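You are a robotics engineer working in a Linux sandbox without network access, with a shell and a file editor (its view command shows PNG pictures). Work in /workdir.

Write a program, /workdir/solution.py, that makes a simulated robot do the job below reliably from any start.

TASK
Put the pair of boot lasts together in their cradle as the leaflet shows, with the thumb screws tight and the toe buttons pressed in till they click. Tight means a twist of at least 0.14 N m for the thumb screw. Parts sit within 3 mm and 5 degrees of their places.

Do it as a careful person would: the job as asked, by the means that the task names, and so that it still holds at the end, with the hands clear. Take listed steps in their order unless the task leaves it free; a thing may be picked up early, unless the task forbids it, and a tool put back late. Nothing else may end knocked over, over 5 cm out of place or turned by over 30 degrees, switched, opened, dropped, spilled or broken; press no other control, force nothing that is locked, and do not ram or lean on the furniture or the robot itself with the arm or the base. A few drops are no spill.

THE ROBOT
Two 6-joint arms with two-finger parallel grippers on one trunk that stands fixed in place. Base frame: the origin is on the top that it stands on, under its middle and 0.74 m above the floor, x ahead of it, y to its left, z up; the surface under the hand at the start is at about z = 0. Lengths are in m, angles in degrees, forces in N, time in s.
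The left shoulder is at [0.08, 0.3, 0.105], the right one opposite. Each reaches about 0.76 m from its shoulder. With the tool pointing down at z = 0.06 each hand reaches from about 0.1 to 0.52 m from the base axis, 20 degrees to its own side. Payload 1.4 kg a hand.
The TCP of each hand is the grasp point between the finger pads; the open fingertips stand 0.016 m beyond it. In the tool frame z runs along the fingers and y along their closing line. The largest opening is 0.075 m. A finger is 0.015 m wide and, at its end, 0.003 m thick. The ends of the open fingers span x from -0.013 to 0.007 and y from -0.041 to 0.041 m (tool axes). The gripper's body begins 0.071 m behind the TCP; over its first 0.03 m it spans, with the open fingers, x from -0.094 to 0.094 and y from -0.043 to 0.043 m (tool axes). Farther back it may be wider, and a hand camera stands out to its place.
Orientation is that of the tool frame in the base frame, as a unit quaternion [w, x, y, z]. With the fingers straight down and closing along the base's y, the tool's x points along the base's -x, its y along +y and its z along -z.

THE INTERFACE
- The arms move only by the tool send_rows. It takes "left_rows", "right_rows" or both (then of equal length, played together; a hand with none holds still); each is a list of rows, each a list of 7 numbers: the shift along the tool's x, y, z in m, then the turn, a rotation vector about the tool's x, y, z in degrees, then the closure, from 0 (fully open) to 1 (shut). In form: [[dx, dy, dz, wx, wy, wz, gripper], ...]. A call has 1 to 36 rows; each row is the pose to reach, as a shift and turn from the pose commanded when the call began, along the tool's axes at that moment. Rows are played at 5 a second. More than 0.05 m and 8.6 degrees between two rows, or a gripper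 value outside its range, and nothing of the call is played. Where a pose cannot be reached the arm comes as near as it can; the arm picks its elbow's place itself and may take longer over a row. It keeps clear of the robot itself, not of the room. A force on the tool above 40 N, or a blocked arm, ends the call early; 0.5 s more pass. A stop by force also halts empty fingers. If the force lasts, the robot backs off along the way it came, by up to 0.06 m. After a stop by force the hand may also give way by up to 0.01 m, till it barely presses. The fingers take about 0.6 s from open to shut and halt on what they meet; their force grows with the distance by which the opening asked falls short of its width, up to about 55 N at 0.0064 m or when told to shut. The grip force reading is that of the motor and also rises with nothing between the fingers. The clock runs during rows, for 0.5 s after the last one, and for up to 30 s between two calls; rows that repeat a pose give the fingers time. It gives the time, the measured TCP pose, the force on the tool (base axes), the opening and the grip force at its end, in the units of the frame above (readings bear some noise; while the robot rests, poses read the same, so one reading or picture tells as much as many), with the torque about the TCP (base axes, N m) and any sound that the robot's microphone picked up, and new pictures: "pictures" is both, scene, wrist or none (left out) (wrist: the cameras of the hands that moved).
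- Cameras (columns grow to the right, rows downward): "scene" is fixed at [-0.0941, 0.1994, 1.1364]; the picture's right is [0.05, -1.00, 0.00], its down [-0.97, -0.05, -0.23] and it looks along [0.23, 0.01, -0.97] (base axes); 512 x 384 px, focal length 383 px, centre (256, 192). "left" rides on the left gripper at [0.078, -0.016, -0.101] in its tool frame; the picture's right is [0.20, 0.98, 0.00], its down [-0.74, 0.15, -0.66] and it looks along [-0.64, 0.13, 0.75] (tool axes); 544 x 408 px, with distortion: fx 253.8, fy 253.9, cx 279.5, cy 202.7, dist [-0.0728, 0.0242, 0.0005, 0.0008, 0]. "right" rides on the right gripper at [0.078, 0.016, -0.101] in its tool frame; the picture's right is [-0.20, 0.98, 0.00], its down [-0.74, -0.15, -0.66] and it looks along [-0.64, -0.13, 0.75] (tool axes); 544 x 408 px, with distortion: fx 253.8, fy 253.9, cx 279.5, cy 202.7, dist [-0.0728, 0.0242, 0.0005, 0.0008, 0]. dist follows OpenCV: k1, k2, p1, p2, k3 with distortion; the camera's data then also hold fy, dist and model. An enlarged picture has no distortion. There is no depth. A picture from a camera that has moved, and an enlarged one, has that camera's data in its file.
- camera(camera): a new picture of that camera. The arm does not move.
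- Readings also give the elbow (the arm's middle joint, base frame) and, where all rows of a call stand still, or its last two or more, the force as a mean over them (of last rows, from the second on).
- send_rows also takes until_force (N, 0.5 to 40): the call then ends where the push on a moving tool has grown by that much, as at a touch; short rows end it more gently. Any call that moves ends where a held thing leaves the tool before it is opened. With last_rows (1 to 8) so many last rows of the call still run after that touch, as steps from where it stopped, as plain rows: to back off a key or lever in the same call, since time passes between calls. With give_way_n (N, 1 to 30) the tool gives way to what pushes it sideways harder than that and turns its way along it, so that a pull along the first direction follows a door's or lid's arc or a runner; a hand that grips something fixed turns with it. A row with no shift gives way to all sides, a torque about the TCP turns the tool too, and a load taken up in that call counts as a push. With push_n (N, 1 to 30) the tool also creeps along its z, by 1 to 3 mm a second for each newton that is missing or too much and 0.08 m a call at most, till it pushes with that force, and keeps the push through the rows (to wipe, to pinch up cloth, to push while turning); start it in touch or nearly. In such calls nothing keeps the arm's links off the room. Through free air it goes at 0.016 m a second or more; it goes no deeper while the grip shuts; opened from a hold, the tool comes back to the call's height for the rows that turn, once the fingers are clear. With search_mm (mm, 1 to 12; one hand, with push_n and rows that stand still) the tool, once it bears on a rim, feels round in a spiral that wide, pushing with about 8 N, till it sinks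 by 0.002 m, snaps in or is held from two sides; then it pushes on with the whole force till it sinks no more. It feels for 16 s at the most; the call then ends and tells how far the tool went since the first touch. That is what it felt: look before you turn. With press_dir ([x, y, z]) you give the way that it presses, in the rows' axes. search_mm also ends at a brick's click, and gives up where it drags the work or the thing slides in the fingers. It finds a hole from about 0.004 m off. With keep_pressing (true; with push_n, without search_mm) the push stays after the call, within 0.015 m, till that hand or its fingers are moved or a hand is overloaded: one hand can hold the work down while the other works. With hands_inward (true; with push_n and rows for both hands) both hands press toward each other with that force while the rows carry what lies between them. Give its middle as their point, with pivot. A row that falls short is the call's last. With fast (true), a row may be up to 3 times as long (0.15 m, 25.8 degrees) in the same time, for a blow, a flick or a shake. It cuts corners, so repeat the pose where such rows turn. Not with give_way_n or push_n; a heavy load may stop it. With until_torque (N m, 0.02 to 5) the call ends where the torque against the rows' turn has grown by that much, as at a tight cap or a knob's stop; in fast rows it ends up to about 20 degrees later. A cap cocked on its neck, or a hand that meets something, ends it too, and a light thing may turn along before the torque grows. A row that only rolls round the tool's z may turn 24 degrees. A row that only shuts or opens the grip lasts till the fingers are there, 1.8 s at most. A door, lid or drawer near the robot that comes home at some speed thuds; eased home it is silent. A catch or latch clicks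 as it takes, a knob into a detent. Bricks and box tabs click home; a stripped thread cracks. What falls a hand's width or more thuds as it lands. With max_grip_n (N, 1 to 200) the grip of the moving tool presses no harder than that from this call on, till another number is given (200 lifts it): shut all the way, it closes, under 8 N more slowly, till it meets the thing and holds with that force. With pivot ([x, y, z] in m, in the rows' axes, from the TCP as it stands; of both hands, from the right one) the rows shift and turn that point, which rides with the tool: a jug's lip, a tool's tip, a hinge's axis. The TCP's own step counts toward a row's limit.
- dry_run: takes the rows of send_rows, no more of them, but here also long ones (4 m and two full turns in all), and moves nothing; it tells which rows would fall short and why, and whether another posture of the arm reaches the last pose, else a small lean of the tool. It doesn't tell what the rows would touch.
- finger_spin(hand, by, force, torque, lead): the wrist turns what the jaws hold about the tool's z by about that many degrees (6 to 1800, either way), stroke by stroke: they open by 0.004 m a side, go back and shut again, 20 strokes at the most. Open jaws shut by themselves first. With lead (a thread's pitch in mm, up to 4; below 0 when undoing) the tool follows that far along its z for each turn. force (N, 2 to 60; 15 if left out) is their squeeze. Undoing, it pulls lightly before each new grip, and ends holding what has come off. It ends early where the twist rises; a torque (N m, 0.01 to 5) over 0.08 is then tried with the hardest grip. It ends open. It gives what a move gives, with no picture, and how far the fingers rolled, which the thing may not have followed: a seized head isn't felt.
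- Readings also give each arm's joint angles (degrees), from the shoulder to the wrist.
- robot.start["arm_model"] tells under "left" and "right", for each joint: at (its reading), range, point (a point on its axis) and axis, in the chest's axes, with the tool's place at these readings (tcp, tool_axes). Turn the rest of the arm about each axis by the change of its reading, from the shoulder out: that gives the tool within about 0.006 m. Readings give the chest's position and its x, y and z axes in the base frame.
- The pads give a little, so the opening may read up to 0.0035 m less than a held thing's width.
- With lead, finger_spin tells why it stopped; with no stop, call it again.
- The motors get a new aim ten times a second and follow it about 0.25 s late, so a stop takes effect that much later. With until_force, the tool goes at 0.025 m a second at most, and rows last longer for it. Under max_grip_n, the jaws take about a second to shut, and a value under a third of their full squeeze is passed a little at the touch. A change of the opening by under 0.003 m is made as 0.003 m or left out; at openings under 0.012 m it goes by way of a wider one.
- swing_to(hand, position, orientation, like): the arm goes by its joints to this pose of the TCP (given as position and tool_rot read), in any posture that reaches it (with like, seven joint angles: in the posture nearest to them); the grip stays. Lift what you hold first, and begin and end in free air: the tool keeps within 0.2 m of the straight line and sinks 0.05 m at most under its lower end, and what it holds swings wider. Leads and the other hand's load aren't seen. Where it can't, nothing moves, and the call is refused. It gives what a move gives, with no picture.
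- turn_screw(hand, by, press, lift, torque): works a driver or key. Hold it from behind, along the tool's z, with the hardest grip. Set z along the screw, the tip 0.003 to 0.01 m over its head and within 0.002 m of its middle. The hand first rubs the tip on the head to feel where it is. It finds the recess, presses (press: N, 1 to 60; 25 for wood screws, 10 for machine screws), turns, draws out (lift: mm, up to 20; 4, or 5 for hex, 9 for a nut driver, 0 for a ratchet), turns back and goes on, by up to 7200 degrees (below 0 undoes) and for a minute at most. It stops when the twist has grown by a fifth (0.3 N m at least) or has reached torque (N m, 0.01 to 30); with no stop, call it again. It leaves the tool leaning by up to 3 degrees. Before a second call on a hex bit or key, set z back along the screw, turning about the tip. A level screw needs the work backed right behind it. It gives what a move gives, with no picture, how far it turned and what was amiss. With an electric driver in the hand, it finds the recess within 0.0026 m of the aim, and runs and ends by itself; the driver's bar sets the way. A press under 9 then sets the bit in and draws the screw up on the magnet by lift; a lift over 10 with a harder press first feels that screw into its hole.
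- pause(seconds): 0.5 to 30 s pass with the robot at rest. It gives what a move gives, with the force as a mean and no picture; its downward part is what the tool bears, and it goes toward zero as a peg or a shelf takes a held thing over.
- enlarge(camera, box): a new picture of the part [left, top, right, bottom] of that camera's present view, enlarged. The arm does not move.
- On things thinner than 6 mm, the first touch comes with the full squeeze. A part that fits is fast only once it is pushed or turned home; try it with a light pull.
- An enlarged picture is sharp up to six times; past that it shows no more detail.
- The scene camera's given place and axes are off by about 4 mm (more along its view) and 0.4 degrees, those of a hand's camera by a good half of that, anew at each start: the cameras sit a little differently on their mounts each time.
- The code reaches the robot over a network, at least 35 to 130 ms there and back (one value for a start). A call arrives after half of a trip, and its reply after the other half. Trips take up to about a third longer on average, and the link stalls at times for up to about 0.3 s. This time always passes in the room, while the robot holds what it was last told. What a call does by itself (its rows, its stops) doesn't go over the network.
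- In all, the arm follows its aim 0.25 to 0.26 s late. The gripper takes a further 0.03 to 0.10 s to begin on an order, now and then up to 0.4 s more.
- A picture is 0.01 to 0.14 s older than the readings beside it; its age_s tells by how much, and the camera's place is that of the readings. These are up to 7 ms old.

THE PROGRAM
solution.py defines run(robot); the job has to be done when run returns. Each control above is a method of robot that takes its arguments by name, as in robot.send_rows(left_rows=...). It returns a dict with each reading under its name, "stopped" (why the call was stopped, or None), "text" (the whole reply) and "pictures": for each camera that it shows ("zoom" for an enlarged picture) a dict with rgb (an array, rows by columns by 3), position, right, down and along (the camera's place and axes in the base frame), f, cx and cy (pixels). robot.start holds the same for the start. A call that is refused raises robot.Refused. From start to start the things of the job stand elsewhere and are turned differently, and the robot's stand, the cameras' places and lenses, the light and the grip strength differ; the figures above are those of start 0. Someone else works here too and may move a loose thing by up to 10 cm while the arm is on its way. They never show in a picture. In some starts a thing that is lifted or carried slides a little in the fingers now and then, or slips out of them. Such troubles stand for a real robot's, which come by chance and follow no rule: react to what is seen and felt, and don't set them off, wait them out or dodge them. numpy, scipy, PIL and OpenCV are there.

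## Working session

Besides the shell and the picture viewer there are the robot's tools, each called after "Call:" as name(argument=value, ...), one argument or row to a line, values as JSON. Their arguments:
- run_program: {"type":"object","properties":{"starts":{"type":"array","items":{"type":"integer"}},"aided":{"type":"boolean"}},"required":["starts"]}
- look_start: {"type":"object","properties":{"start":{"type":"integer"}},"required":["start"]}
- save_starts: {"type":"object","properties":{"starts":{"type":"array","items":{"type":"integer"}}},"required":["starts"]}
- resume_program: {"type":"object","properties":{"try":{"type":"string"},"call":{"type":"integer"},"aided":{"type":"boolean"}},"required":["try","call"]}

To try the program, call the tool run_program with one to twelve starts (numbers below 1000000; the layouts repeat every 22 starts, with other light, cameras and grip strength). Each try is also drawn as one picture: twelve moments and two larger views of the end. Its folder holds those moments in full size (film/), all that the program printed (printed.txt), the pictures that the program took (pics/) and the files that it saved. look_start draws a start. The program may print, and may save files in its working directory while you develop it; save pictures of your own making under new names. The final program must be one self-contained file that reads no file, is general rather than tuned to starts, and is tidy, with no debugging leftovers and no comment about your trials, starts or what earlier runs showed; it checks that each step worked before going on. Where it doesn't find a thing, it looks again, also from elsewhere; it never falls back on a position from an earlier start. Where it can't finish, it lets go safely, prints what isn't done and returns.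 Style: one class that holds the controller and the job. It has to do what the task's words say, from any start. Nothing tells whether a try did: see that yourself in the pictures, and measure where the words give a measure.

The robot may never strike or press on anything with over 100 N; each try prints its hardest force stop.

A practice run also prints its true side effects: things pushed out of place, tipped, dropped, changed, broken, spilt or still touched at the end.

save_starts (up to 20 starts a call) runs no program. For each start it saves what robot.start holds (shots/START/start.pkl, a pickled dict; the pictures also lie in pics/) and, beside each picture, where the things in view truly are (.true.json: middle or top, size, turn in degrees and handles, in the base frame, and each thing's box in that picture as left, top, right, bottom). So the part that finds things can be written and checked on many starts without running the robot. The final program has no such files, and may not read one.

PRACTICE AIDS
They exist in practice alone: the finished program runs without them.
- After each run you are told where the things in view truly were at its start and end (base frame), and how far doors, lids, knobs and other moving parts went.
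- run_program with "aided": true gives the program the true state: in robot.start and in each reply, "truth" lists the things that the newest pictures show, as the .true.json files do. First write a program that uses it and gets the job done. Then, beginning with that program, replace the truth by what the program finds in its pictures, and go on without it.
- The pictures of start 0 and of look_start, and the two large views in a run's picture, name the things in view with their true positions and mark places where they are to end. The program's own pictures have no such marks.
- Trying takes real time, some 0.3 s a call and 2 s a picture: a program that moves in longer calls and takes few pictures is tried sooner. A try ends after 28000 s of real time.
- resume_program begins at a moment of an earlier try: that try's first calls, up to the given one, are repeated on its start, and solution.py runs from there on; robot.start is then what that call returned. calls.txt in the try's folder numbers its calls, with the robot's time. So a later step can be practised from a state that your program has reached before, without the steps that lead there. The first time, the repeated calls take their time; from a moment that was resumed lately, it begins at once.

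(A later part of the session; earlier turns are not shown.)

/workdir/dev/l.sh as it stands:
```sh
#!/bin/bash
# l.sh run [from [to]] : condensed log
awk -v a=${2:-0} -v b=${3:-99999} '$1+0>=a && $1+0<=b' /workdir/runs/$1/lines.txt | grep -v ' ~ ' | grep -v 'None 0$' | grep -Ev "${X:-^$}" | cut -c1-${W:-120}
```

```bash
cd /workdir; cat src/h_handle.py
```

```text
    # ------------------------------------------------------------------------------- taking and leaving

    def inspect(self, arm, part, others=(), marks=np.zeros((0, 3))):
        """Measure a part closely, together with other things and marks near it; false if it doesn't show."""
        def enlarged():
            points = np.r_[apply(self.world_pose(part), part.shape.sparse), marks]
            close = self.zoom(view, points) if part.kind in PROFILES else None
            return close is not None and part.name in self.track(close, [part, *others])

        view = self.observe(arm)
        seen = part.pose is not None and (enlarged() or part.name in view.seen)
        if not seen and part.pose is not None:
            if part.holder and part.kind != 'button':
                self.unsettle(part, 10)
            fit = self.measure(view, part, 3 if part.holder else 7, 7)
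            seen = self.convincing(view, part, fit) and fit.share > 0.5
            if seen:
                self.loosen(part, 5, 1 if part.holder and part.kind == 'button' else 7)
                self.absorb(view, part, fit)
                enlarged()
        return seen and part.pose is not None

    def miss(self, arm, goal, points):
        """How far points given in the tool frame are from where the goal puts them; height counts for less."""
        return norm((apply(self.tool(arm), points) - apply(goal, points)) * [1, 1, 0.6]).max()

    def settle(self, arm, goal, points, tolerance, tries=3):
        """Steer to a pose, and again till the readings tell that the points have got there."""
        for _ in range(tries):
            if self.miss(arm, goal, points) > tolerance and not self.steer(arm, goal):
                return False
        return self.miss(arm, goal, points) < 5 * MM

    def reach(self, arm, goal, then):
        """Travel to a tool pose, leaning where the arm needs that, if the tool can go on from there to another."""
        postures = self.postures(arm, blend(self.leaned(arm, goal[None])[0], then, np.linspace(0, 1, 5)))
        return self.travel(arm, postures[0], onward=postures[1:])

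    def withdraw(self, arm, back=0.0, up=0.0):
        """Move the tool back along its fingers or straight up by so many millimetres."""
        goal = shift(0, 0, up * MM) @ self.tool(arm) @ shift(0, 0, -back * MM)
        return self.steer(arm, self.leaned(arm, goal[None]), 0.07, 0.4)

    def shun(self, arm, tool):
        """Keep later plans away from a tool pose that has failed."""
        arm.barred += [q for q in self.postures(arm, tool[None]) if np.isfinite(q).all()]

    def lose(self, part):
        """Give up what was known of a part's place, except where to begin the search."""
        if part.pose is not None:
            part.last_seen = self.world_pose(part)[:3, 3]
        if part.holder:
            part.holder.held = None
        part.pose, part.holder, part.seated, part.done, self.views = None, None, False, False, []

    def approach(self, arm, part, grasp, hold):
        """Bring the fingers by sight to a grasp on a part; false if they can't or the part isn't where it was."""
        thought = part.pose
        self.set_opening(arm, min(arm.opening, hold.opening * MM))
        if not self.reach(arm, part.pose @ grasp @ shift(0, 0, -hold.back * MM), part.pose @ grasp):
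            self.shun(arm, thought @ grasp)
            return False
        self.set_opening(arm, hold.opening * MM)
        if not part.seated:
            self.loosen(part, (1.5, 1.5, 0.2), (0.1, 0.1, 2))
        seen = self.inspect(arm, part)
        if not seen and part.pose is not None and self.withdraw(arm, up=LIFT):
            seen = self.inspect(arm, part)
            self.withdraw(arm, up=-LIFT * seen)
        if not seen:
            self.shun(arm, thought @ grasp)
            self.lose(part)
            return False
        if norm(apply(part.pose, part.shape.sparse) - apply(thought, part.shape.sparse)).max() > 0.008:
            return False
        if self.steer(arm, self.leaned(arm, (part.pose @ grasp @ shift(0, 0, -0.02))[None])):
            self.inspect(arm, part)
            tolerance = (1.5 if part.kind in BLOCKS else 0.9) * MM
            if part.pose is not None and self.settle(arm, part.pose @ grasp, np.array([[0, 0, 0.014]]), tolerance):
                return True
        self.shun(arm, thought @ grasp)
        self.withdraw(arm, hold.back)
        return False

    def pick(self, arm, part, grasp, hold):
        """Take a part and lift it; false if the fingers didn't get it."""
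        if not self.approach(arm, part, grasp, hold):
            return False
        held = inverse(self.tool(arm)) @ part.pose
        self.set_opening(arm, 0.0)
        self.log('closed', part.name, arm.opening, to_twist(grasp @ held))
        if arm.opening < (EMPTY if part.kind in BLOCKS else 0.6 * hold.width * MM):
            self.set_opening(arm, hold.opening * MM)
            self.withdraw(arm, hold.back)
            self.lose(part)
            return False
        if part.kind in PROFILES and hold.across:
            squared = from_twist(np.r_[0, 0, 0, np.cross([0, held[1, 2], 0], held[:3, 2])]) @ held
            self.put(part, pose(squared[:3, :3], held[:3, 3] * [1, 0, 1]), (1.2, 0.4, 1.2), (1, 2, 1), arm)
        else:
            self.put(part, held, 2, 2.5, arm)
        arm.held, arm.hold, part.seated, self.latched = part, hold, False, False
        self.withdraw(arm, up=LIFT)
        return self.still_held(arm)

    def still_held(self, arm):
        """Whether the fingers still feel the part that they took; if not, it has to be found again."""
        if arm.held and arm.opening < EMPTY:
            self.log('slipped', arm.held.name, self.world_pose(arm.held)[:3, 3])
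            self.lose(arm.held)
        return arm.held is not None

    def let_go(self, arm):
        """Ease off, open the fingers round the held part and draw them back; if a rim hems them in, rise first."""
        part, shut = arm.held, arm.opening
        place = self.world_pose(part)
        self.steer(arm, self.tool(arm), learn=0)
        self.set_opening(arm, arm.hold.opening * MM)
        for _ in range(4):
            if arm.opening < min(shut + 5 * MM, (arm.hold.opening - 2) * MM):
                self.log('hemmed', arm.opening)
                self.set_opening(arm, 0.0)
                self.steer(arm, shift(0, 0, 2 * MM) @ self.tool(arm), learn=0)
                self.set_opening(arm, arm.hold.opening * MM)
        arm.held = None
        self.put(part, place, 1.5, 2)
        self.withdraw(arm, arm.hold.back, 6 * (part.kind in PROFILES))

    def carry(self, arm, goals, above, costs):
        """Carry the held part over the cheapest of some poses that can be reached; gives its index or None."""
        for _ in range(6):
            if not self.still_held(arm):
                break
            prices = costs(self.room(arm), inverse(arm.held.pose)[None])[:, 0]
            if not np.isfinite(prices.min(initial=np.inf)):
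                break
            tool = goals[prices.argmin()] @ inverse(arm.held.pose)
            if self.reach(arm, shift(*above) @ tool, tool):
                return prices.argmin()
            if self.still_held(arm):
                self.shun(arm, tool)
        return None

    def set_down(self, arm, part, leaving):
        """Leave the held part on the table, at whichever of some places is best."""
        spins = spins_of(part, leaving.places[:200], 7.5)
        poses, dislikes = spins.reshape(-1, 4, 4), np.repeat(leaving.costs[:200], spins.shape[1])[:, None]
        chosen = self.carry(arm, poses, (0, 0, LIFT * MM),
                            lambda room, grasps: self.table_costs(arm, room, arm.hold, poses, grasps) + dislikes)
        if chosen is None:
            return
        place = poses[chosen]
        self.unsettle(part, 3)
        self.inspect(arm, part)
        for height in (7, 0.5):
            if self.still_held(arm):
                self.steer(arm, shift(0, 0, height * MM) @ place @ inverse(part.pose), learn=0.6 * (height > 1))
        if self.still_held(arm):
            self.let_go(arm)
            level_place = shift(*part.pose[:2, 3], place[2, 3]) @ pose(place[:3, :3])
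            self.put(part, level_place, (2, 2, 0.3), (0.2, 0.2, 3) if part.kind in BLOCKS else (1, 1, 8))
            if not np.allclose(leaving.places, leaving.rests) or not self.inspect(arm, part):
                self.lose(part)
                self.observe(arm)

    # ------------------------------------------------------------------------------- fitting

    def beneath(self, part):
        """The cradle and the seated blocks of the last that a part belongs to."""
        return [self.cradle] + [other for other in self.parts if other.seated and other.side == part.side
                                and other.kind in BLOCKS and other is not part]

    def insert(self, arm, part):
        """Carry the held part to its seat, aim it by sight, lower it in and let go; false if it hasn't gone in."""
        handling, attitudes = HANDLING[part.kind], attitudes_of(part)[0]

        def goal(offset):
            return self.seat(part) @ shift(*(offset + aside) * MM) @ attitudes[chosen] @ inverse(part.pose)

        low, aside = np.add(handling.stages[-1], (0, 0, handling.slack)) * MM, np.zeros(3)
        chosen = self.carry(arm, self.seat(part) @ shift(*low) @ attitudes,
                            self.seat(part)[:3, :3] @ (np.multiply(handling.approach[0], MM) - low),
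                            lambda room, grasps: self.seating_costs(arm, room, part, grasps))
        if chosen is None:
            return False
        for attempt in range(7):
            aside = (attempt > 1) * 1.2 * turn(Z, 100 * attempt - 110)[:3, 0]
            self.unsettle(part, 6 if attempt and part.kind != 'button' else 1.5)
            if not self.aim(arm, part, goal, handling.approach[1:] * (attempt == 0) + handling.approach[-1:] * 2):
                break
            if self.lower(arm, part, goal, feel=attempt > 0 and part.kind == 'button'):
                self.let_go(arm)
                return True
            if not self.still_held(arm) or not self.steer(arm, goal(handling.approach[-1]), learn=0):
                break
        if self.still_held(arm):
            self.shun(arm, goal(handling.stages[-1]))
            self.steer(arm, self.leaned(arm, goal(handling.approach[0])[None]))
        return False

    def aim(self, arm, part, goal, offsets):
        """Bring the held part by sight to these offsets from its seat; false if it is lost or the arm falls short."""
        handling, bottom = HANDLING[part.kind], part.shape.sparse[:, 2].min()
        foot = part.shape.sparse[part.shape.sparse[:, 2] < bottom + 0.005]
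        mouth = circle(0, 0, bottom / MM + handling.depth, 14) * MM
        self.loosen_last(part.side, (0.6, 0.6, 0.1), (0.1, 0.1, 0.3))
        for block in self.beneath(part)[1:]:
            if block.kind in (handling.by[0], handling.toward[0]):
                self.loosen(block, (0.3, 0.3, 0.05), (0.05, 0.05, 0.2))
        for offset in offsets:
            if self.still_held(arm):
                seen = self.inspect(arm, part, self.beneath(part), apply(self.seat(part), mouth))
            if not self.still_held(arm):
                return False
            self.log('aim', part.name, seen, round(self.miss(arm, goal(offset), apply(part.pose, foot)) / MM, 1), [n[0] + n.split()[-1][0] for n in self.views[-1].seen] if self.views else '')
            if not self.settle(arm, goal(offset), apply(part.pose, foot), 0.7 * MM):
                return False
        return self.still_held(arm)

    def lower(self, arm, part, goal, feel):
        """Lower the held part stage by stage, feeling round for the hole if need be; false where it stays above."""
        handling = HANDLING[part.kind]

        def lag(lead=0.0):
            heights = np.stack([self.tool(arm), goal(offset)]) @ part.pose @ [lead, 0, 0, 1]
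            return (heights[0, 2] - heights[1, 2]) / MM + min(offset[2], 0) - 25 * lead

        for offset in handling.stages:
            self.steer(arm, goal(offset), 0.025, 0)
            if self.still_held(arm) and handling.slack < lag() < handling.slack + 3.5:
                self.steer(arm, goal(np.subtract(offset, (0, 0, lag() + 1))), 0.025, 0)
            if feel and self.still_held(arm) and lag() > handling.slack:
                self.log('feel')
                self.push_down(arm, 8, 5, search_mm=3)
                if self.still_held(arm):
                    self.steer(arm, goal(offset), 0.025, 0)
            entering = part.kind == 'heel' and offset is handling.stages[1]
            if entering and self.still_held(arm):
                self.unsettle(part, 3)
                self.inspect(arm, part, self.beneath(part))
            if not self.still_held(arm):
                return False
            self.log('stage', offset, to_twist(inverse(self.seat(part)) @ self.world_pose(part)) / np.r_[[MM] * 3, [DEGREE] * 3])
            if lag(0.06 * entering) > handling.slack:
                return False
        return True

    def push_down(self, arm, force, rows, **options):
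        """Press straight down with a force, and ease off again."""
        reply = self.send(arm, np.stack([arm.command] * rows), push_n=force, press_dir=(-arm.command[2, :3]).tolist(),
                          **options)
        self.log('pushed', force, reply.get('heard'), self.tool(arm)[:3, 3] / MM, reply[arm.name + '_wrist_force'])
        self.resync(arm)
        return reply

    def lean_of(self, view, button):
        """The best fitting of the poses that a button can have in its socket: upright, or leaning on the rim."""
        seat = self.seat(button)
        leaning = turn(Z, np.arange(0, 360, 30)) @ shift(3.7 * MM, 0, 0) @ turn(Y, 43) @ shift(0, 0, 3.5 * MM)
        places = [seat, *seat @ leaning]
        view = self.zoom(view, apply(seat, 1.6 * button.shape.sparse)) or view
        fits = [self.try_at(view, button, place, 0.7, 1.5 if place is seat else 4) for place in places]
        scores = [(fit.matched - 0.3).sum() / np.sqrt(fit.count) if fit else -9 for fit in fits]
        self.log('lean', np.array(scores))
        return places[np.argmax(scores + 0.5 * (np.arange(len(scores)) == 0))]

    def in_seat(self, part):
        off, block = inverse(self.seat(part)) @ part.pose, part.kind in BLOCKS
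        return (norm(off[:2, 3]) < 3 * MM and off[2, 3] < (2.5 + 1.5 * HANDLING[part.kind].proud + (not block)) * MM
                and off[2, 2] > np.cos((2.5 if block else 12) * DEGREE))

    def check_seated(self, arm, part):
        """Look, if need be from a second place, whether a part that was let go lies in its seat."""
        released = part.pose
        for again in (False, True):
            if again and not self.withdraw(arm, up=LIFT):
                break
            if part.kind == 'button':
                self.put(part, self.seat(part), 1, 2)
                self.put(part, self.lean_of(self.photograph(arm), part), 1, 3)
            elif part.kind in PROFILES:
                self.put(part, self.seat(part) @ shift(0, 0, HANDLING[part.kind].proud * MM), (0.7, 0.7, 3), 2)
            else:
                part.seated = flush = part.kind == 'instep'
                self.put(part, level(released, self.seat(part)[2, 3]), 0.8 if flush else 1.5, 0.4 if flush else 1.2)
            seen = self.inspect(arm, part, self.beneath(part))
            self.log('seated?', part.name, seen and to_twist(inverse(self.seat(part)) @ part.pose) / np.r_[[MM] * 3, [DEGREE] * 3])
            part.seated = seen and self.in_seat(part)
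            if part.seated:
                break
        if not seen:
            self.lose(part)
        elif part.seated and part.kind in BLOCKS:
            self.put(part, level(part.pose, self.seat(part)[2, 3]), (0.7, 0.7, 0.2), (0.15, 0.15, 0.7))

    # ------------------------------------------------------------------------------- fastening

    def stances(self, part, spot, leans, hold):
        """Grasps round a seated part that have it at a spot in the tool frame: by arm, lean and clockwise heading."""
        self.put(part, pose(position=part.pose[:3, 3]), (0.7, 0.7, 1), 1)
        grasps = turn(Z, np.arange(0, -360, -10)) @ DOWN @ turn(Y, leans)[:, None] @ shift(*np.negative(spot) * MM)
        costs = [self.stance_costs(arm, self.room(arm, without=part, parked=True), part.pose @ grasps, hold, 0, 0)
                 + 0.7 * (arm is not self.busy) for arm in self.arms]
        return grasps, np.array(costs) + np.abs(leans)[:, None] / 15

    def stands_proud(self, arm, part):
        """By how many millimetres a seated turned part is seen to stand above its final place; NaN if unseen."""
        self.put(part, self.seat(part) @ shift(0, 0, HANDLING[part.kind].proud / 2 * MM), (0.7, 0.7, 2), 1.5)
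        if not self.inspect(arm, part, self.beneath(part)):
            return np.nan
        self.log('proud', part.name, (part.pose[:3, 3] - self.seat(part)[:3, 3]) / MM)
        return (part.pose[2, 3] - self.seat(part)[2, 3]) / MM

    def widest_sweep(self, screw, hold):
        """The arm that can turn a seated screw farthest in one stroke and the grasps along that stroke, or None."""
        grasps, costs = self.stances(screw, (1, 0, 13), np.array([0, -8, 8, -16, 16, -24, 24]), hold)
        headings = (np.arange(36)[:, None] + np.arange(23)) % 36
        worst = np.maximum.accumulate(costs[:, :, headings], -1)
        merits = np.log(np.arange(23) + 0.01) - 0.15 * worst
        arm, lean, first, steps = np.unravel_index(merits.argmax(), merits.shape)
        return (self.arms[arm], grasps[lean, headings[first, :steps + 1]]) if steps >= 4 else None

    def swivel(self, arm, screw, grasps, speed, sink=0.0, **options):
        """Turn the hand about a screw through a series of grasps, going down by so much on the way."""
        if len(grasps) < 2:
            return {'complete': True, 'stopped': None}
        tools = shift(0, 0, np.linspace(0, -sink, len(grasps))) @ pose(position=screw.pose[:3, 3]) @ grasps
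        postures = self.postures(arm, tools)
        if np.isnan(postures).any():
            return {'complete': False, 'stopped': None}
        return self.follow(arm, [postures], speed, 0 if options else 0.6, **options)

    def turn_down(self, arm, screw, grasps, hold):
        """Turn a screw stroke by stroke: quickly and lightly till it binds, then twice slowly up to the twist."""
        here, bound, turned, pads = len(grasps) // 2, 0, 0, np.array([[0, 0, 0.013]])
        while turned < 3000:
            firm = bound or turned > 2200
            first = max(0, here - 5) if firm else 0
            if not self.swivel(arm, screw, grasps[first:here + 1][::-1], 0.2)['complete']:
                return False
            if turned < 500 or firm:
                self.loosen(screw, (0.3, 0.3, 0.5), 0.1)
                self.inspect(arm, screw, self.beneath(screw))
            self.settle(arm, pose(position=screw.pose[:3, 3]) @ grasps[first], pads, 1.5 * MM)
            self.set_opening(arm, 0.0, max_grip_n=200 if firm else 15)
            gripped, stroke = arm.opening > 0.015, grasps[first:first + 6] if firm else grasps
            reply = gripped and self.swivel(arm, screw, stroke, 0.01 if firm else 0.2, len(stroke) * PITCH / 20 * MM,
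                                            until_torque=TWIST if firm else 0.08)
            here = norm(rotation_vector(inverse(pose(position=screw.pose[:3, 3]) @ grasps) @ self.tool(arm))).argmin()
            self.log('stroke', firm, turned, here - first, arm.opening, reply and (reply['stopped'], reply[arm.name + '_wrist_torque'], reply[arm.name + '_wrist_force']), (self.tool(arm) @ [0, 0, 0.013, 1] - screw.pose[:, 3])[:3] / MM, (screw.pose - self.seat(screw))[2, 3] / MM)
            self.set_opening(arm, hold.opening * MM, max_grip_n=200)
            held_back = gripped and 'torque' in (reply['stopped'] or '')
            if not held_back and not (gripped and reply['complete']):
                return False
            bound, turned = held_back * (max(bound, firm) + 1), turned + 10 * max(here - first, 3)
            if bound == 3:
                return True
            sunk = screw.pose[2, 3] - (here - first) * PITCH / 36 * MM
            screw.pose[2, 3] = max(sunk, self.seat(screw)[2, 3])
        return False

    def tighten(self, screw):
        """Turn a seated screw down by its head; true if it has stood the twist and its head is seen to be down."""
        hold = Record(opening=32, back=35)
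        sweep = self.widest_sweep(screw, hold)
        if sweep is None:
            return False
        arm, grasps = sweep
        self.employ(arm)
        self.log('over', screw.name, arm.name, len(grasps))
        if not screw.seated or not self.approach(arm, screw, grasps[len(grasps) // 2], hold):
            return False
        tight = self.turn_down(arm, screw, grasps, hold)
        self.withdraw(arm, hold.back)
        return not self.stands_proud(arm, screw) > 3 and tight

    def press(self, button):
        """Press a seated button with the shut fingertips, harder each time, till it clicks."""
        hold = Record(opening=0, back=35)
        grasps, costs = self.stances(button, (1.5, 0, 25), np.array([0, -8, 8, -16, 16, -24, 24]), hold)
        arm, *best = np.unravel_index(costs.argmin(), costs.shape)
        arm = self.arms[arm]
        if self.latched or np.isinf(costs.min()):
            return self.latched
        self.employ(arm)
        self.log('over', button.name, arm.name, costs.min())
        if not button.seated or not self.approach(arm, button, grasps[tuple(best)], hold):
            return False
        for force in PUSHES:
            if not self.latched:
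                self.push_down(arm, force, 12)
        self.withdraw(arm, hold.back)
        self.check_seated(arm, button)
        return self.latched and button.seated
```

```bash
cd /workdir/dev; cat c.py tr.py v.py; ls ../runs/031_start11; python3 c.py 031_start11 322 333; ./l.sh 031_start11 316 345
```

```text
import pickle,sys,numpy as np
np.set_printoptions(precision=1,suppress=True,linewidth=170)
L,T=pickle.load(open(f'/workdir/runs/{sys.argv[1]}/log.pkl','rb'))
lines=open(f'/workdir/runs/{sys.argv[1]}/lines.txt').read().split('\n')
a,b=int(sys.argv[2]),int(sys.argv[3]);base=int(sys.argv[4]) if len(sys.argv)>4 else 0
for i in range(a,b+1):
    e=L[i-base];kw=e['kw'];s=''
    if e['call'] in('send_rows','swing_to','finger_spin'):
        h=kw.get('hand') or ('left' if 'left_rows' in kw else 'right');rows=kw.get(h+'_rows',[[0]*7])
        s='%s n%d d%s q%s p%s F%s o%.1f %s %s'%(h[0],len(rows),np.array(rows[-1][:3])*1000,np.delete(e[h+'_joint angles'],2),np.array(e[h+'_position'])*1000,np.round(e[h+'_wrist_force']).astype(int),e[h+'_opening']*1000,(e['stopped'] or '')[:70],' '.join(l.partition('can: ')[2][:90] for l in e['text'].split('\n') if 'out of reach' in l)+e.get('heard',''))
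    elif e['call']=='dry_run':s=e['text'][:130].replace('\n',' ')
    if e['call'] not in('camera','enlarge'):print(i,e['call'][:5],s)
    for l in lines:
        if l.startswith('%d '%i) and ' ~ ' not in l and not l.endswith('None 0'):print('   >',l[:140])
"tr.py run from to regex : truth changes"
import pickle,sys,re
L,T=pickle.load(open(f'/workdir/runs/{sys.argv[1]}/log.pkl','rb'))
base=int(sys.argv[5]) if len(sys.argv)>5 else 0
seen=set()
for i in range(int(sys.argv[2]),min(int(sys.argv[3])+1,len(L)+base)):
    out=[]
    for t in L[i-base].get('truth') or []:
        k=(t['name'],tuple(t['centre']),t.get('tilt'),t['yaw'])
        if re.search(sys.argv[4],t['name']) and k not in seen:seen.add(k);out.append('%s %s y%d t%d'%(''.join(w[0] for w in t['name'].split()),[round(c*1000) for c in t['centre']],t['yaw'],t.get('tilt',0)))
    if out:print(i,L[i-base]['call'][:6],'; '.join(out))
"v.py run calls : list calls, montage of their pictures"
from lib import *
L,T=load(sys.argv[1]);ims=[];lab=[];base=int(open(glob.glob(f'/workdir/runs/{sys.argv[1]}*/lines.txt')[0]).readline().split()[0]) if os.environ.get('B') is None else 0
base=int(os.environ.get('B',0))
for i in eval(sys.argv[2]):
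    e=L[i-base]
    for p in e['pictures'].values():ims.append(overlay(e,p));lab.append(str(i))
    if 'left_opening' in e and not os.environ.get('Q'):
        h='right' if 'right_rows' in e['kw'] or e['kw'].get('hand')=='right' else 'left';r=e['kw'].get(h+'_rows',[])
        print(i,e['call'][:5],h[0],len(r),'t%.0f'%e['time'],(np.array(e[h+'_position'])*1000).round(1),'F',np.round(e[h+'_wrist_force']),'o%.1f g%.0f'%(e[h+'_opening']*1000,e[h+'_grip_force']),(e['stopped'] or '')[:60],e.get('sound',''))
if os.path.exists('/workdir/tmp/m.png'):os.remove('/workdir/tmp/m.png')
if ims:montage(ims,'/workdir/tmp/m.png',int(sys.argv[3]) if len(sys.argv)>3 else 4,float(sys.argv[4]) if len(sys.argv)>4 else .62,lab)
J_1032.pkl
J_187.pkl
J_280.pkl
J_316.pkl
J_562.pkl
J_804.pkl
calls.txt
film
film.png
lines.txt
log.pkl
pics
printed.txt
solution.py
322 send_ l n5 d[-0.1 -0.7 20. ] q[-31.3   3.1 117.2  48.   81.7 -30.2] p[307.4 447.4  52.4] F[-1  0  1] o74.9  
323 send_ l n3 d[ 0.4  4.7 -6.9] q[-31.9   2.9 116.6  48.8  81.8 -30.4] p[305.4 450.6  55.6] F[1 0 0] o74.9  
324 send_ l n3 d[ 0.3 -5.   5.1] q[-31.3   2.9 117.2  48.2  81.7 -29.7] p[306.7 446.8  53.3] F[-1  0  0] o74.9  
325 send_ l n3 d[0. 0. 0.] q[-31.2   2.9 117.2  48.1  81.7 -29.7] p[306.8 446.7  53.2] F[0 1 1] o58.5  
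   > 325 closed right heel 0.0585 [0.0008 -0.0012 0.0009 -0.0023 -0.0027 -0.0063]
326 send_ l n6 d[-12.9  -0.8 -47.1] q[-31.2   1.9 109.8  59.   81.8 -29.6] p[300.8 443.1  89.5] F[ 1  0 -5] o58.5  
   > 327 reg 8 0.517 23.2 [1.7 -0.6 0.1 -0.7 -0.2 0.1]
   > 327 in hand [0.47 0.03 1.47 0.01 -0.07 -0.29]
328 dry_r every row is in reach
329 send_ l n10 d[-102.  -108.7  -11.3] q[-13.1   3.3  92.1  64.3  84.4 -23.4] p[381.9 376.3 165.6] F[0 1 1] o0.0 stopped in row 6 (left hand): the held thing left the tool; the comman 
330 swing l n1 d[0 0 0] q[-13.4   3.2  91.4  64.5  84.4 -23.7] p[382.8 378.6 169.2] F[2 0 1] o0.0  
   > 330 slipped right heel [0.40 0.38 0.12]
331 dry_r every row is in reach
332 send_ l n7 d[ 84.1  71.8 -70.5] q[-16.7  -9.   99.7  69.4 110.7 -50.7] p[294.6 464.8 209. ] F[1 0 0] o0.0  
   > 333 reg 8 0.558 17.3 [0.1 -0.4 -3.5 0.4 0.1 0.1]
   > 333 heel ((l 0.41))
316 seated? left heel [-0.26 -0.07 -0.26 0.07 -0.17 -0.17]
316 snap left heel t 582
316 DONE left heel
316 move right heel (left 0.8 None 75 0)
321 reg 8 0.535 3.43 [0.77 -0.22 0.02 -0.26 -0.14 0.15]
325 closed right heel 0.0585 [0.0008 -0.0012 0.0009 -0.0023 -0.0027 -0.0063]
327 reg 8 0.517 23.2 [1.7 -0.6 0.1 -0.7 -0.2 0.1]
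327 in hand [0.47 0.03 1.47 0.01 -0.07 -0.29]
330 slipped right heel [0.40 0.38 0.12]
333 reg 8 0.558 17.3 [0.1 -0.4 -3.5 0.4 0.1 0.1]
333 heel ((l 0.41))
336 reg 8 0.496 6.65 [-0.74 -0.32 -0.38 -0.15 -0.22 -0.41]
336 heel ((l 0.21))
339 heel ((l 0.2))
```

```bash
cd /workdir; cat src/e_motion.py
```

```text
    # ------------------------------------------------------------------------------- room to move

    def arm_spheres(self, arm, postures, in_hand):
        """Centres and radii of spheres given in the tool frame, followed by those of the arm's links."""
        frames = links(arm.side, postures, self.foot(arm))
        groups = {6: in_hand, **ARM_SPHERES}
        return (np.concatenate([apply(frames[link], spheres[:, :3]) for link, spheres in groups.items()], -2),
                np.concatenate([spheres[:, 3] for spheres in groups.values()]))

    def other(self, arm):
        return self.arms[arm is self.arms[0]]

    def standing_points(self, without=None, later=False):
        """Points on the robot's stand and on all other things that no hand holds; now, or when it is a part's turn."""
        clouds = [self.stand]
        for thing in [self.cradle] + self.parts:
            later = later and thing is not without
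            if later and thing is not self.cradle:
                clouds.append(apply(self.seat(thing), thing.shape.points))
            elif thing.pose is not None and thing.holder is None and thing is not without:
                clouds.append(apply(thing.pose, thing.shape.points))
        return np.concatenate(clouds)

    def room(self, arm, without=None, floor=0.0, parked=False, later=False):
        """Everything that an arm has to keep clear of, with the other arm as it stands or as it will be parked."""
        other = self.other(arm)
        q = PARKED[other.name] if parked else self.true_posture(other)
        spheres = np.r_[np.column_stack(self.arm_spheres(other, q, self.carried(other))),
                        [(*shoulder(other.side)[:2], z, 0.043) for z in (0.05, 0.1, 0.15, 0.19)]]
        clouds = [self.standing_points(without, later), self.clutter_points(),
                  sphere_points(spheres[spheres[:, 3] > 9 * MM] + [0, 0, 0, 0.018])]
        return Record(tree=cKDTree(np.concatenate(clouds), balanced_tree=False), floor=floor)

    def gaps(self, arm, postures, room, in_hand):
        """Free distance round each sphere of hand and arm, and then the guard's, for a stack of true postures."""
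        centres, radii = self.arm_spheres(arm, postures, in_hand)
        free = np.minimum(room.tree.query(centres, distance_upper_bound=0.085, eps=0.1)[0], 0.085)
        free = np.minimum(free, centres[..., 2] - np.maximum(room.floor, self.support(centres)))
        free = np.minimum(free, self.wall - centres[..., 1])
        upper_arm, hand = links(arm.side, postures, self.foot(arm))[1], slice(len(in_hand))
        local = apply(inverse(upper_arm), centres[:, hand])
        free[:, hand] = np.minimum(free[:, hand], segment_distance(local, (0, 0, 0), (0, 0, 0.264)) - 0.04)
        return np.c_[free - radii, guard_gap(postures - arm.errors[OFFSET]) + GUARD_DOUBT]

    def within_limits(self, arm, postures):
        """Degrees that true postures have to spare; negative out of reach, close above the shoulder or if barred."""
        q = postures - arm.errors[OFFSET]
        upper, lower, hand = np.moveaxis(np.cumsum(q[..., 1:4], -1) * DEGREE, -1, 0)
        ahead = 0.02 + 0.264 * np.sin(upper) + 0.245 * np.sin(lower) - 0.06 * np.cos(lower) + 0.074 * np.sin(hand)
        spare = np.nan_to_num(np.minimum(np.minimum(q - LOWEST, HIGHEST - q).min(-1), (ahead - 0.06) * 300), nan=-99)
        if arm.barred:
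            spare = np.minimum(spare, cKDTree(arm.barred).query(np.nan_to_num(postures))[0] - SHUNNED)
        return spare

    def leaned(self, arm, tools):
        """A stack of tool poses, each leaning outward as far as the arm needs to reach it well."""
        axes = unit(np.cross(tools[:, :3, 3] - shoulder(arm.side), [0, 0, 1]))
        tools, spare = tools.copy(), self.within_limits(arm, self.postures(arm, tools))
        for _ in range(3):
            short = np.flatnonzero(spare < 8)
            if len(short):
                tried = pose(Rotation.from_rotvec(axes[short] * 5 * DEGREE).as_matrix() @ tools[short, :3, :3],
                             tools[short, :3, 3])
                gained = self.within_limits(arm, self.postures(arm, tried))
                better = gained >= spare[short]
                tools[short[better]], spare[short[better]] = tried[better], gained[better]
        return tools

    def carried(self, arm, opening=None):
        """Spheres of the hand and of what it holds."""
        spheres = hand_spheres(arm.side, arm.opening if opening is None else opening)
        if arm.held is None:
            return spheres
        points = apply(arm.held.pose, thin(arm.held.shape.points, 0.016 if arm.held.kind in BLOCKS else 0.008))
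        return np.r_[spheres, np.c_[points, np.full(len(points), 3 * MM)]]

    def free_way(self, arm, start, end, room, in_hand, margin):
        """Whether the straight way in joint space keeps the margin, or no less than its two ends do."""
        shares = np.linspace(0, 1, 3 + int(np.abs(end - start) @ JOINT_LEVERS / 0.03))
        postures = start + np.outer(shares, end - start)
        spare = self.within_limits(arm, postures)
        if spare.min() < min(0, spare[0], spare[-1]):
            return False
        gaps = self.gaps(arm, postures, room, in_hand)
        travel = shares[:, None] * (np.abs(end - start) @ JOINT_LEVERS)
        needed = np.minimum(gaps[0] + 0.1 * travel, gaps[-1] + 0.1 * travel[::-1]) - 3 * MM
        return bool(np.all(gaps >= np.minimum(margin, needed)))

    def route(self, arm, goal, room, in_hand, margin):
        """Postures from the present one to the goal by a short free way, or None."""
        start = self.true_posture(arm)
        if self.free_way(arm, start, goal, room, in_hand, margin):
            return [start, goal]
        scales = self.random.uniform(0.15, 1, (900, 1))
        stops = start + self.random.random((900, 1)) * (goal - start)
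        stops += scales * (self.random.normal(size=(900, 6)) * [12, 14, 14, 18, 12, 25] + [0, -14, -14, 0, 0, 0])
        stops = stops[self.within_limits(arm, stops) > 2]
        stops = stops[self.gaps(arm, stops, room, in_hand).min(1) > margin + 5 * MM]
        outward, inward = (np.abs(stops - end) @ JOINT_LEVERS for end in (start, goal))
        firsts, lasts = [], []
        for stop in stops[np.argsort(outward + inward)[:90]]:
            first, last = (self.free_way(arm, end, stop, room, in_hand, margin) for end in (start, goal))
            if first and last:
                return [start, stop, goal]
            for a, b in [(stop, b) for b in lasts[:3] if first] + [(a, stop) for a in firsts[:3] if last]:
                if self.free_way(arm, a, b, room, in_hand, margin):
                    return [start, a, b, goal]
            firsts += [stop] * first
            lasts += [stop] * last
        return None

    # ------------------------------------------------------------------------------- moving

    def resync(self, arm):
        """Make the commanded pose known again, by commanding the pose that the arm reads."""
        q = np.clip(arm.q + arm.sag, LOWEST + 0.5, HIGHEST - 0.5)
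        arm.command = tool_pose(arm.side, q)
        x, y, z, w = Rotation.from_matrix(arm.command[:3, :3]).as_quat().tolist()
        try:
            self.note(self.robot.swing_to(hand=arm.name, position=arm.command[:3, 3].tolist(),
                                          orientation=[w, x, y, z], like=np.insert(q, 2, 0).tolist()))
        except self.robot.Refused:
            arm.command = tool_pose(arm.side, arm.q)
            self.log('resync refused')

    def rows(self, arm, commands):
        twists = to_twist(inverse(arm.command) @ commands)
        rows = np.c_[twists[:, :3], unwound(twists[:, 3:]) / DEGREE, np.full(len(twists), arm.grip)]
        return {f'{arm.name}_rows': rows.tolist()}

    def send(self, arm, commands, **options):
        """Play commanded tool poses as rows; gives the last reply, with 'complete' false if it ended early."""
        for first in range(0, len(commands), 36):
            rows = self.rows(arm, commands[first:first + 36])
            reply = self.note(self.robot.send_rows(**rows, pictures='none', **options))
            reply['complete'] = not reply['stopped'] and 'out of reach' not in reply['text']
            arm.command = commands[first:first + 36][-1]
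            if not reply['complete']:
                self.resync(arm)
                break
        return reply

    def commands_for(self, arm, postures):
        """Tool poses to command so that the arm truly passes through these postures, and the last readings due."""
        lead, sense, leads, senses = np.zeros(6), arm.sense, [], []
        for step in np.diff(postures, axis=0, prepend=self.true_posture(arm)[None]):
            lead, sense = np.clip(lead + 6 * step, -1, 1), np.clip(sense + 5 * step, -1, 1)
            leads.append(lead)
            senses.append(sense)
        readings = postures - self.misreading(arm, postures, np.array(senses))
        aims = np.clip(readings + arm.sag + STICKING * np.array(leads), LOWEST + 0.3, HIGHEST - 0.3)
        return tool_pose(arm.side, aims), readings[-1]

    def paced(self, commands, speed):
        """Rows along a finely sampled way that start and end gently; speed is in metres a second."""
        steps = to_twist(inverse(commands[:-1]) @ commands[1:])
        rows = np.maximum(norm(steps[:, :3]) / (speed / 5), norm(steps[:, 3:]) / (min(8, 2 + 30 * speed) * DEGREE))
        rows = np.r_[0, np.cumsum(rows + 1e-9)]
        count = int(np.ceil(rows[-1] + min(1.3, rows[-1])))
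        pace = np.minimum(1, 0.55 * np.minimum(np.arange(count) + 1, count - np.arange(count) - 0.2))
        where = np.interp(np.cumsum(pace) / pace.sum() * rows[-1], rows, np.arange(len(rows)))
        before = np.minimum(where.astype(int), len(steps) - 1)
        return commands[before] @ from_twist(steps[before] * (where - before)[:, None])

    def follow(self, arm, legs, speed, learn=1.0, **options):
        """Move along legs of finely sampled true postures, and learn that share of the arm's sag at the end.

        A move that is to learn goes through free air; if it ends in a touch, the arm eases off.
        """
        commands, due = self.commands_for(arm, np.concatenate(legs))
        rows, last = [], arm.command
        for leg in np.split(commands, np.cumsum([len(leg) for leg in legs[:-1]], dtype=int)):
            miss = to_twist(inverse(leg[0]) @ last)
            rows.append(self.paced(leg @ from_twist(np.outer(np.linspace(1, 0, len(leg)), miss)), speed))
            last = rows[-1][-1]
        reply = self.send(arm, np.concatenate(rows + [last[None]]), **options)
        self.log('~', learn, due - arm.q, (self.tool(arm)[:3, 3] - self.tool(arm, legs[-1][-1])[:3, 3]) / MM, legs[-1][-1] - legs[0][0])
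        if reply['complete'] and learn and norm(reply[f'{arm.name}_wrist_force']) > TOUCH:
            self.log('touch', reply[f'{arm.name}_wrist_force'])
            reply['complete'] = False
            self.resync(arm)
        elif reply['complete']:
            arm.sag = np.clip(arm.sag + learn * np.clip(due - arm.q, -2.5, 2.5), -3, 3)
        return reply

    def steer(self, arm, goals, speed=0.05, learn=0.6, **options):
        """Move the tool straight through one or more poses; false if they are out of reach or the arm is stopped."""
        tools = np.r_[self.tool(arm)[None], np.reshape(goals, (-1, 4, 4))]
        legs = [self.postures(arm, blend(a, b, np.linspace(0, 1, 12))) for a, b in zip(tools, tools[1:])]
        if np.isnan(legs).any():
            return False
        return self.follow(arm, legs, speed, learn, **options)['complete']

    def permitted(self, arm, way, onward):
        """Whether the robot would let an arm go a way and onward, once it is under way; bars what it won't."""
        postures = np.r_[way[np.linspace(0, len(way) - 1, 37 - len(onward)).astype(int)[1:]], onward]
        text = self.robot.dry_run(**self.rows(arm, self.commands_for(arm, postures)[0]))['text']
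        short = [int(row) - 1 for row in re.findall(r'\d+', text.partition('(')[0])]
        short = [row for count, row in enumerate(short) if row != count or row > 8]
        on_way = [row for row in short if row < 36 - len(onward)]
        arm.barred += list(postures[on_way or short[-1:]])
        if short:
            self.log('barred', arm.name, postures[short[0]], short[0], len(short), guard_gap(postures[short[0]] - arm.errors[OFFSET]) / MM, text.partition('(')[2][:70])
        return not short

    def travel(self, arm, goal, room=None, onward=np.zeros((0, 6))):
        """Go to a true posture through free air; false if there is no way there and onward, or the arm was stopped."""
        room, in_hand = room or self.room(arm), self.carried(arm, max(arm.opening, FULL_OPENING * (1 - arm.grip)))
        for margin in (0.022, 0.022, 0.012, 0.012, 0.006):
            if self.within_limits(arm, np.r_[goal[None], onward]).min() <= 0:
                break
            stops = self.route(arm, goal, room, in_hand, margin)
            legs = stops and [np.linspace(a, b, 40) for a, b in zip(stops, stops[1:])]
            if legs and self.permitted(arm, np.concatenate(legs), onward):
                reply = self.follow(arm, legs, 0.22, 0.85)
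                if not reply['complete'] and 'left the tool' not in (reply['stopped'] or ''):
                    self.back_off(arm, np.concatenate(legs))
                return reply['complete']
        return False

    def back_off(self, arm, postures):
        """After a stop on a way, bar what lies just ahead and go a little way back."""
        along = np.cumsum(norm(np.diff(postures, axis=0, prepend=postures[:1])))
        here = along[norm(postures - self.true_posture(arm)).argmin()]
        arm.barred.append(postures[np.abs(along - here - 3).argmin()])
        self.follow(arm, [np.linspace(self.true_posture(arm), postures[np.abs(along - here + 8).argmin()], 12)], 0.08, 0)

    def set_opening(self, arm, opening, **options):
        grip = 1 - min(opening / FULL_OPENING, 1)
        if abs(grip - arm.grip) > 0.01:
            arm.grip = grip
            self.send(arm, np.stack([arm.command] * 3), **options)

    def park(self, arm):
        """Lift an arm out of the way of the other one and of the fixed camera."""
        for _ in range(3):
            if np.abs(self.true_posture(arm) - PARKED[arm.name]).max() < 8 or self.travel(arm, PARKED[arm.name]):
                return
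            arm.barred = [q for q in arm.barred if norm(q - PARKED[arm.name]) > 2 * SHUNNED]
            self.withdraw(arm, up=LIFT)

    def wake(self, arm):
        """Shut the fingers and rise from the pose in which the arm was left."""
        self.resync(arm)
        arm.grip = 1.0
        self.follow(arm, [np.linspace(self.true_posture(arm), PARKED[arm.name], 40)], 0.2)
```

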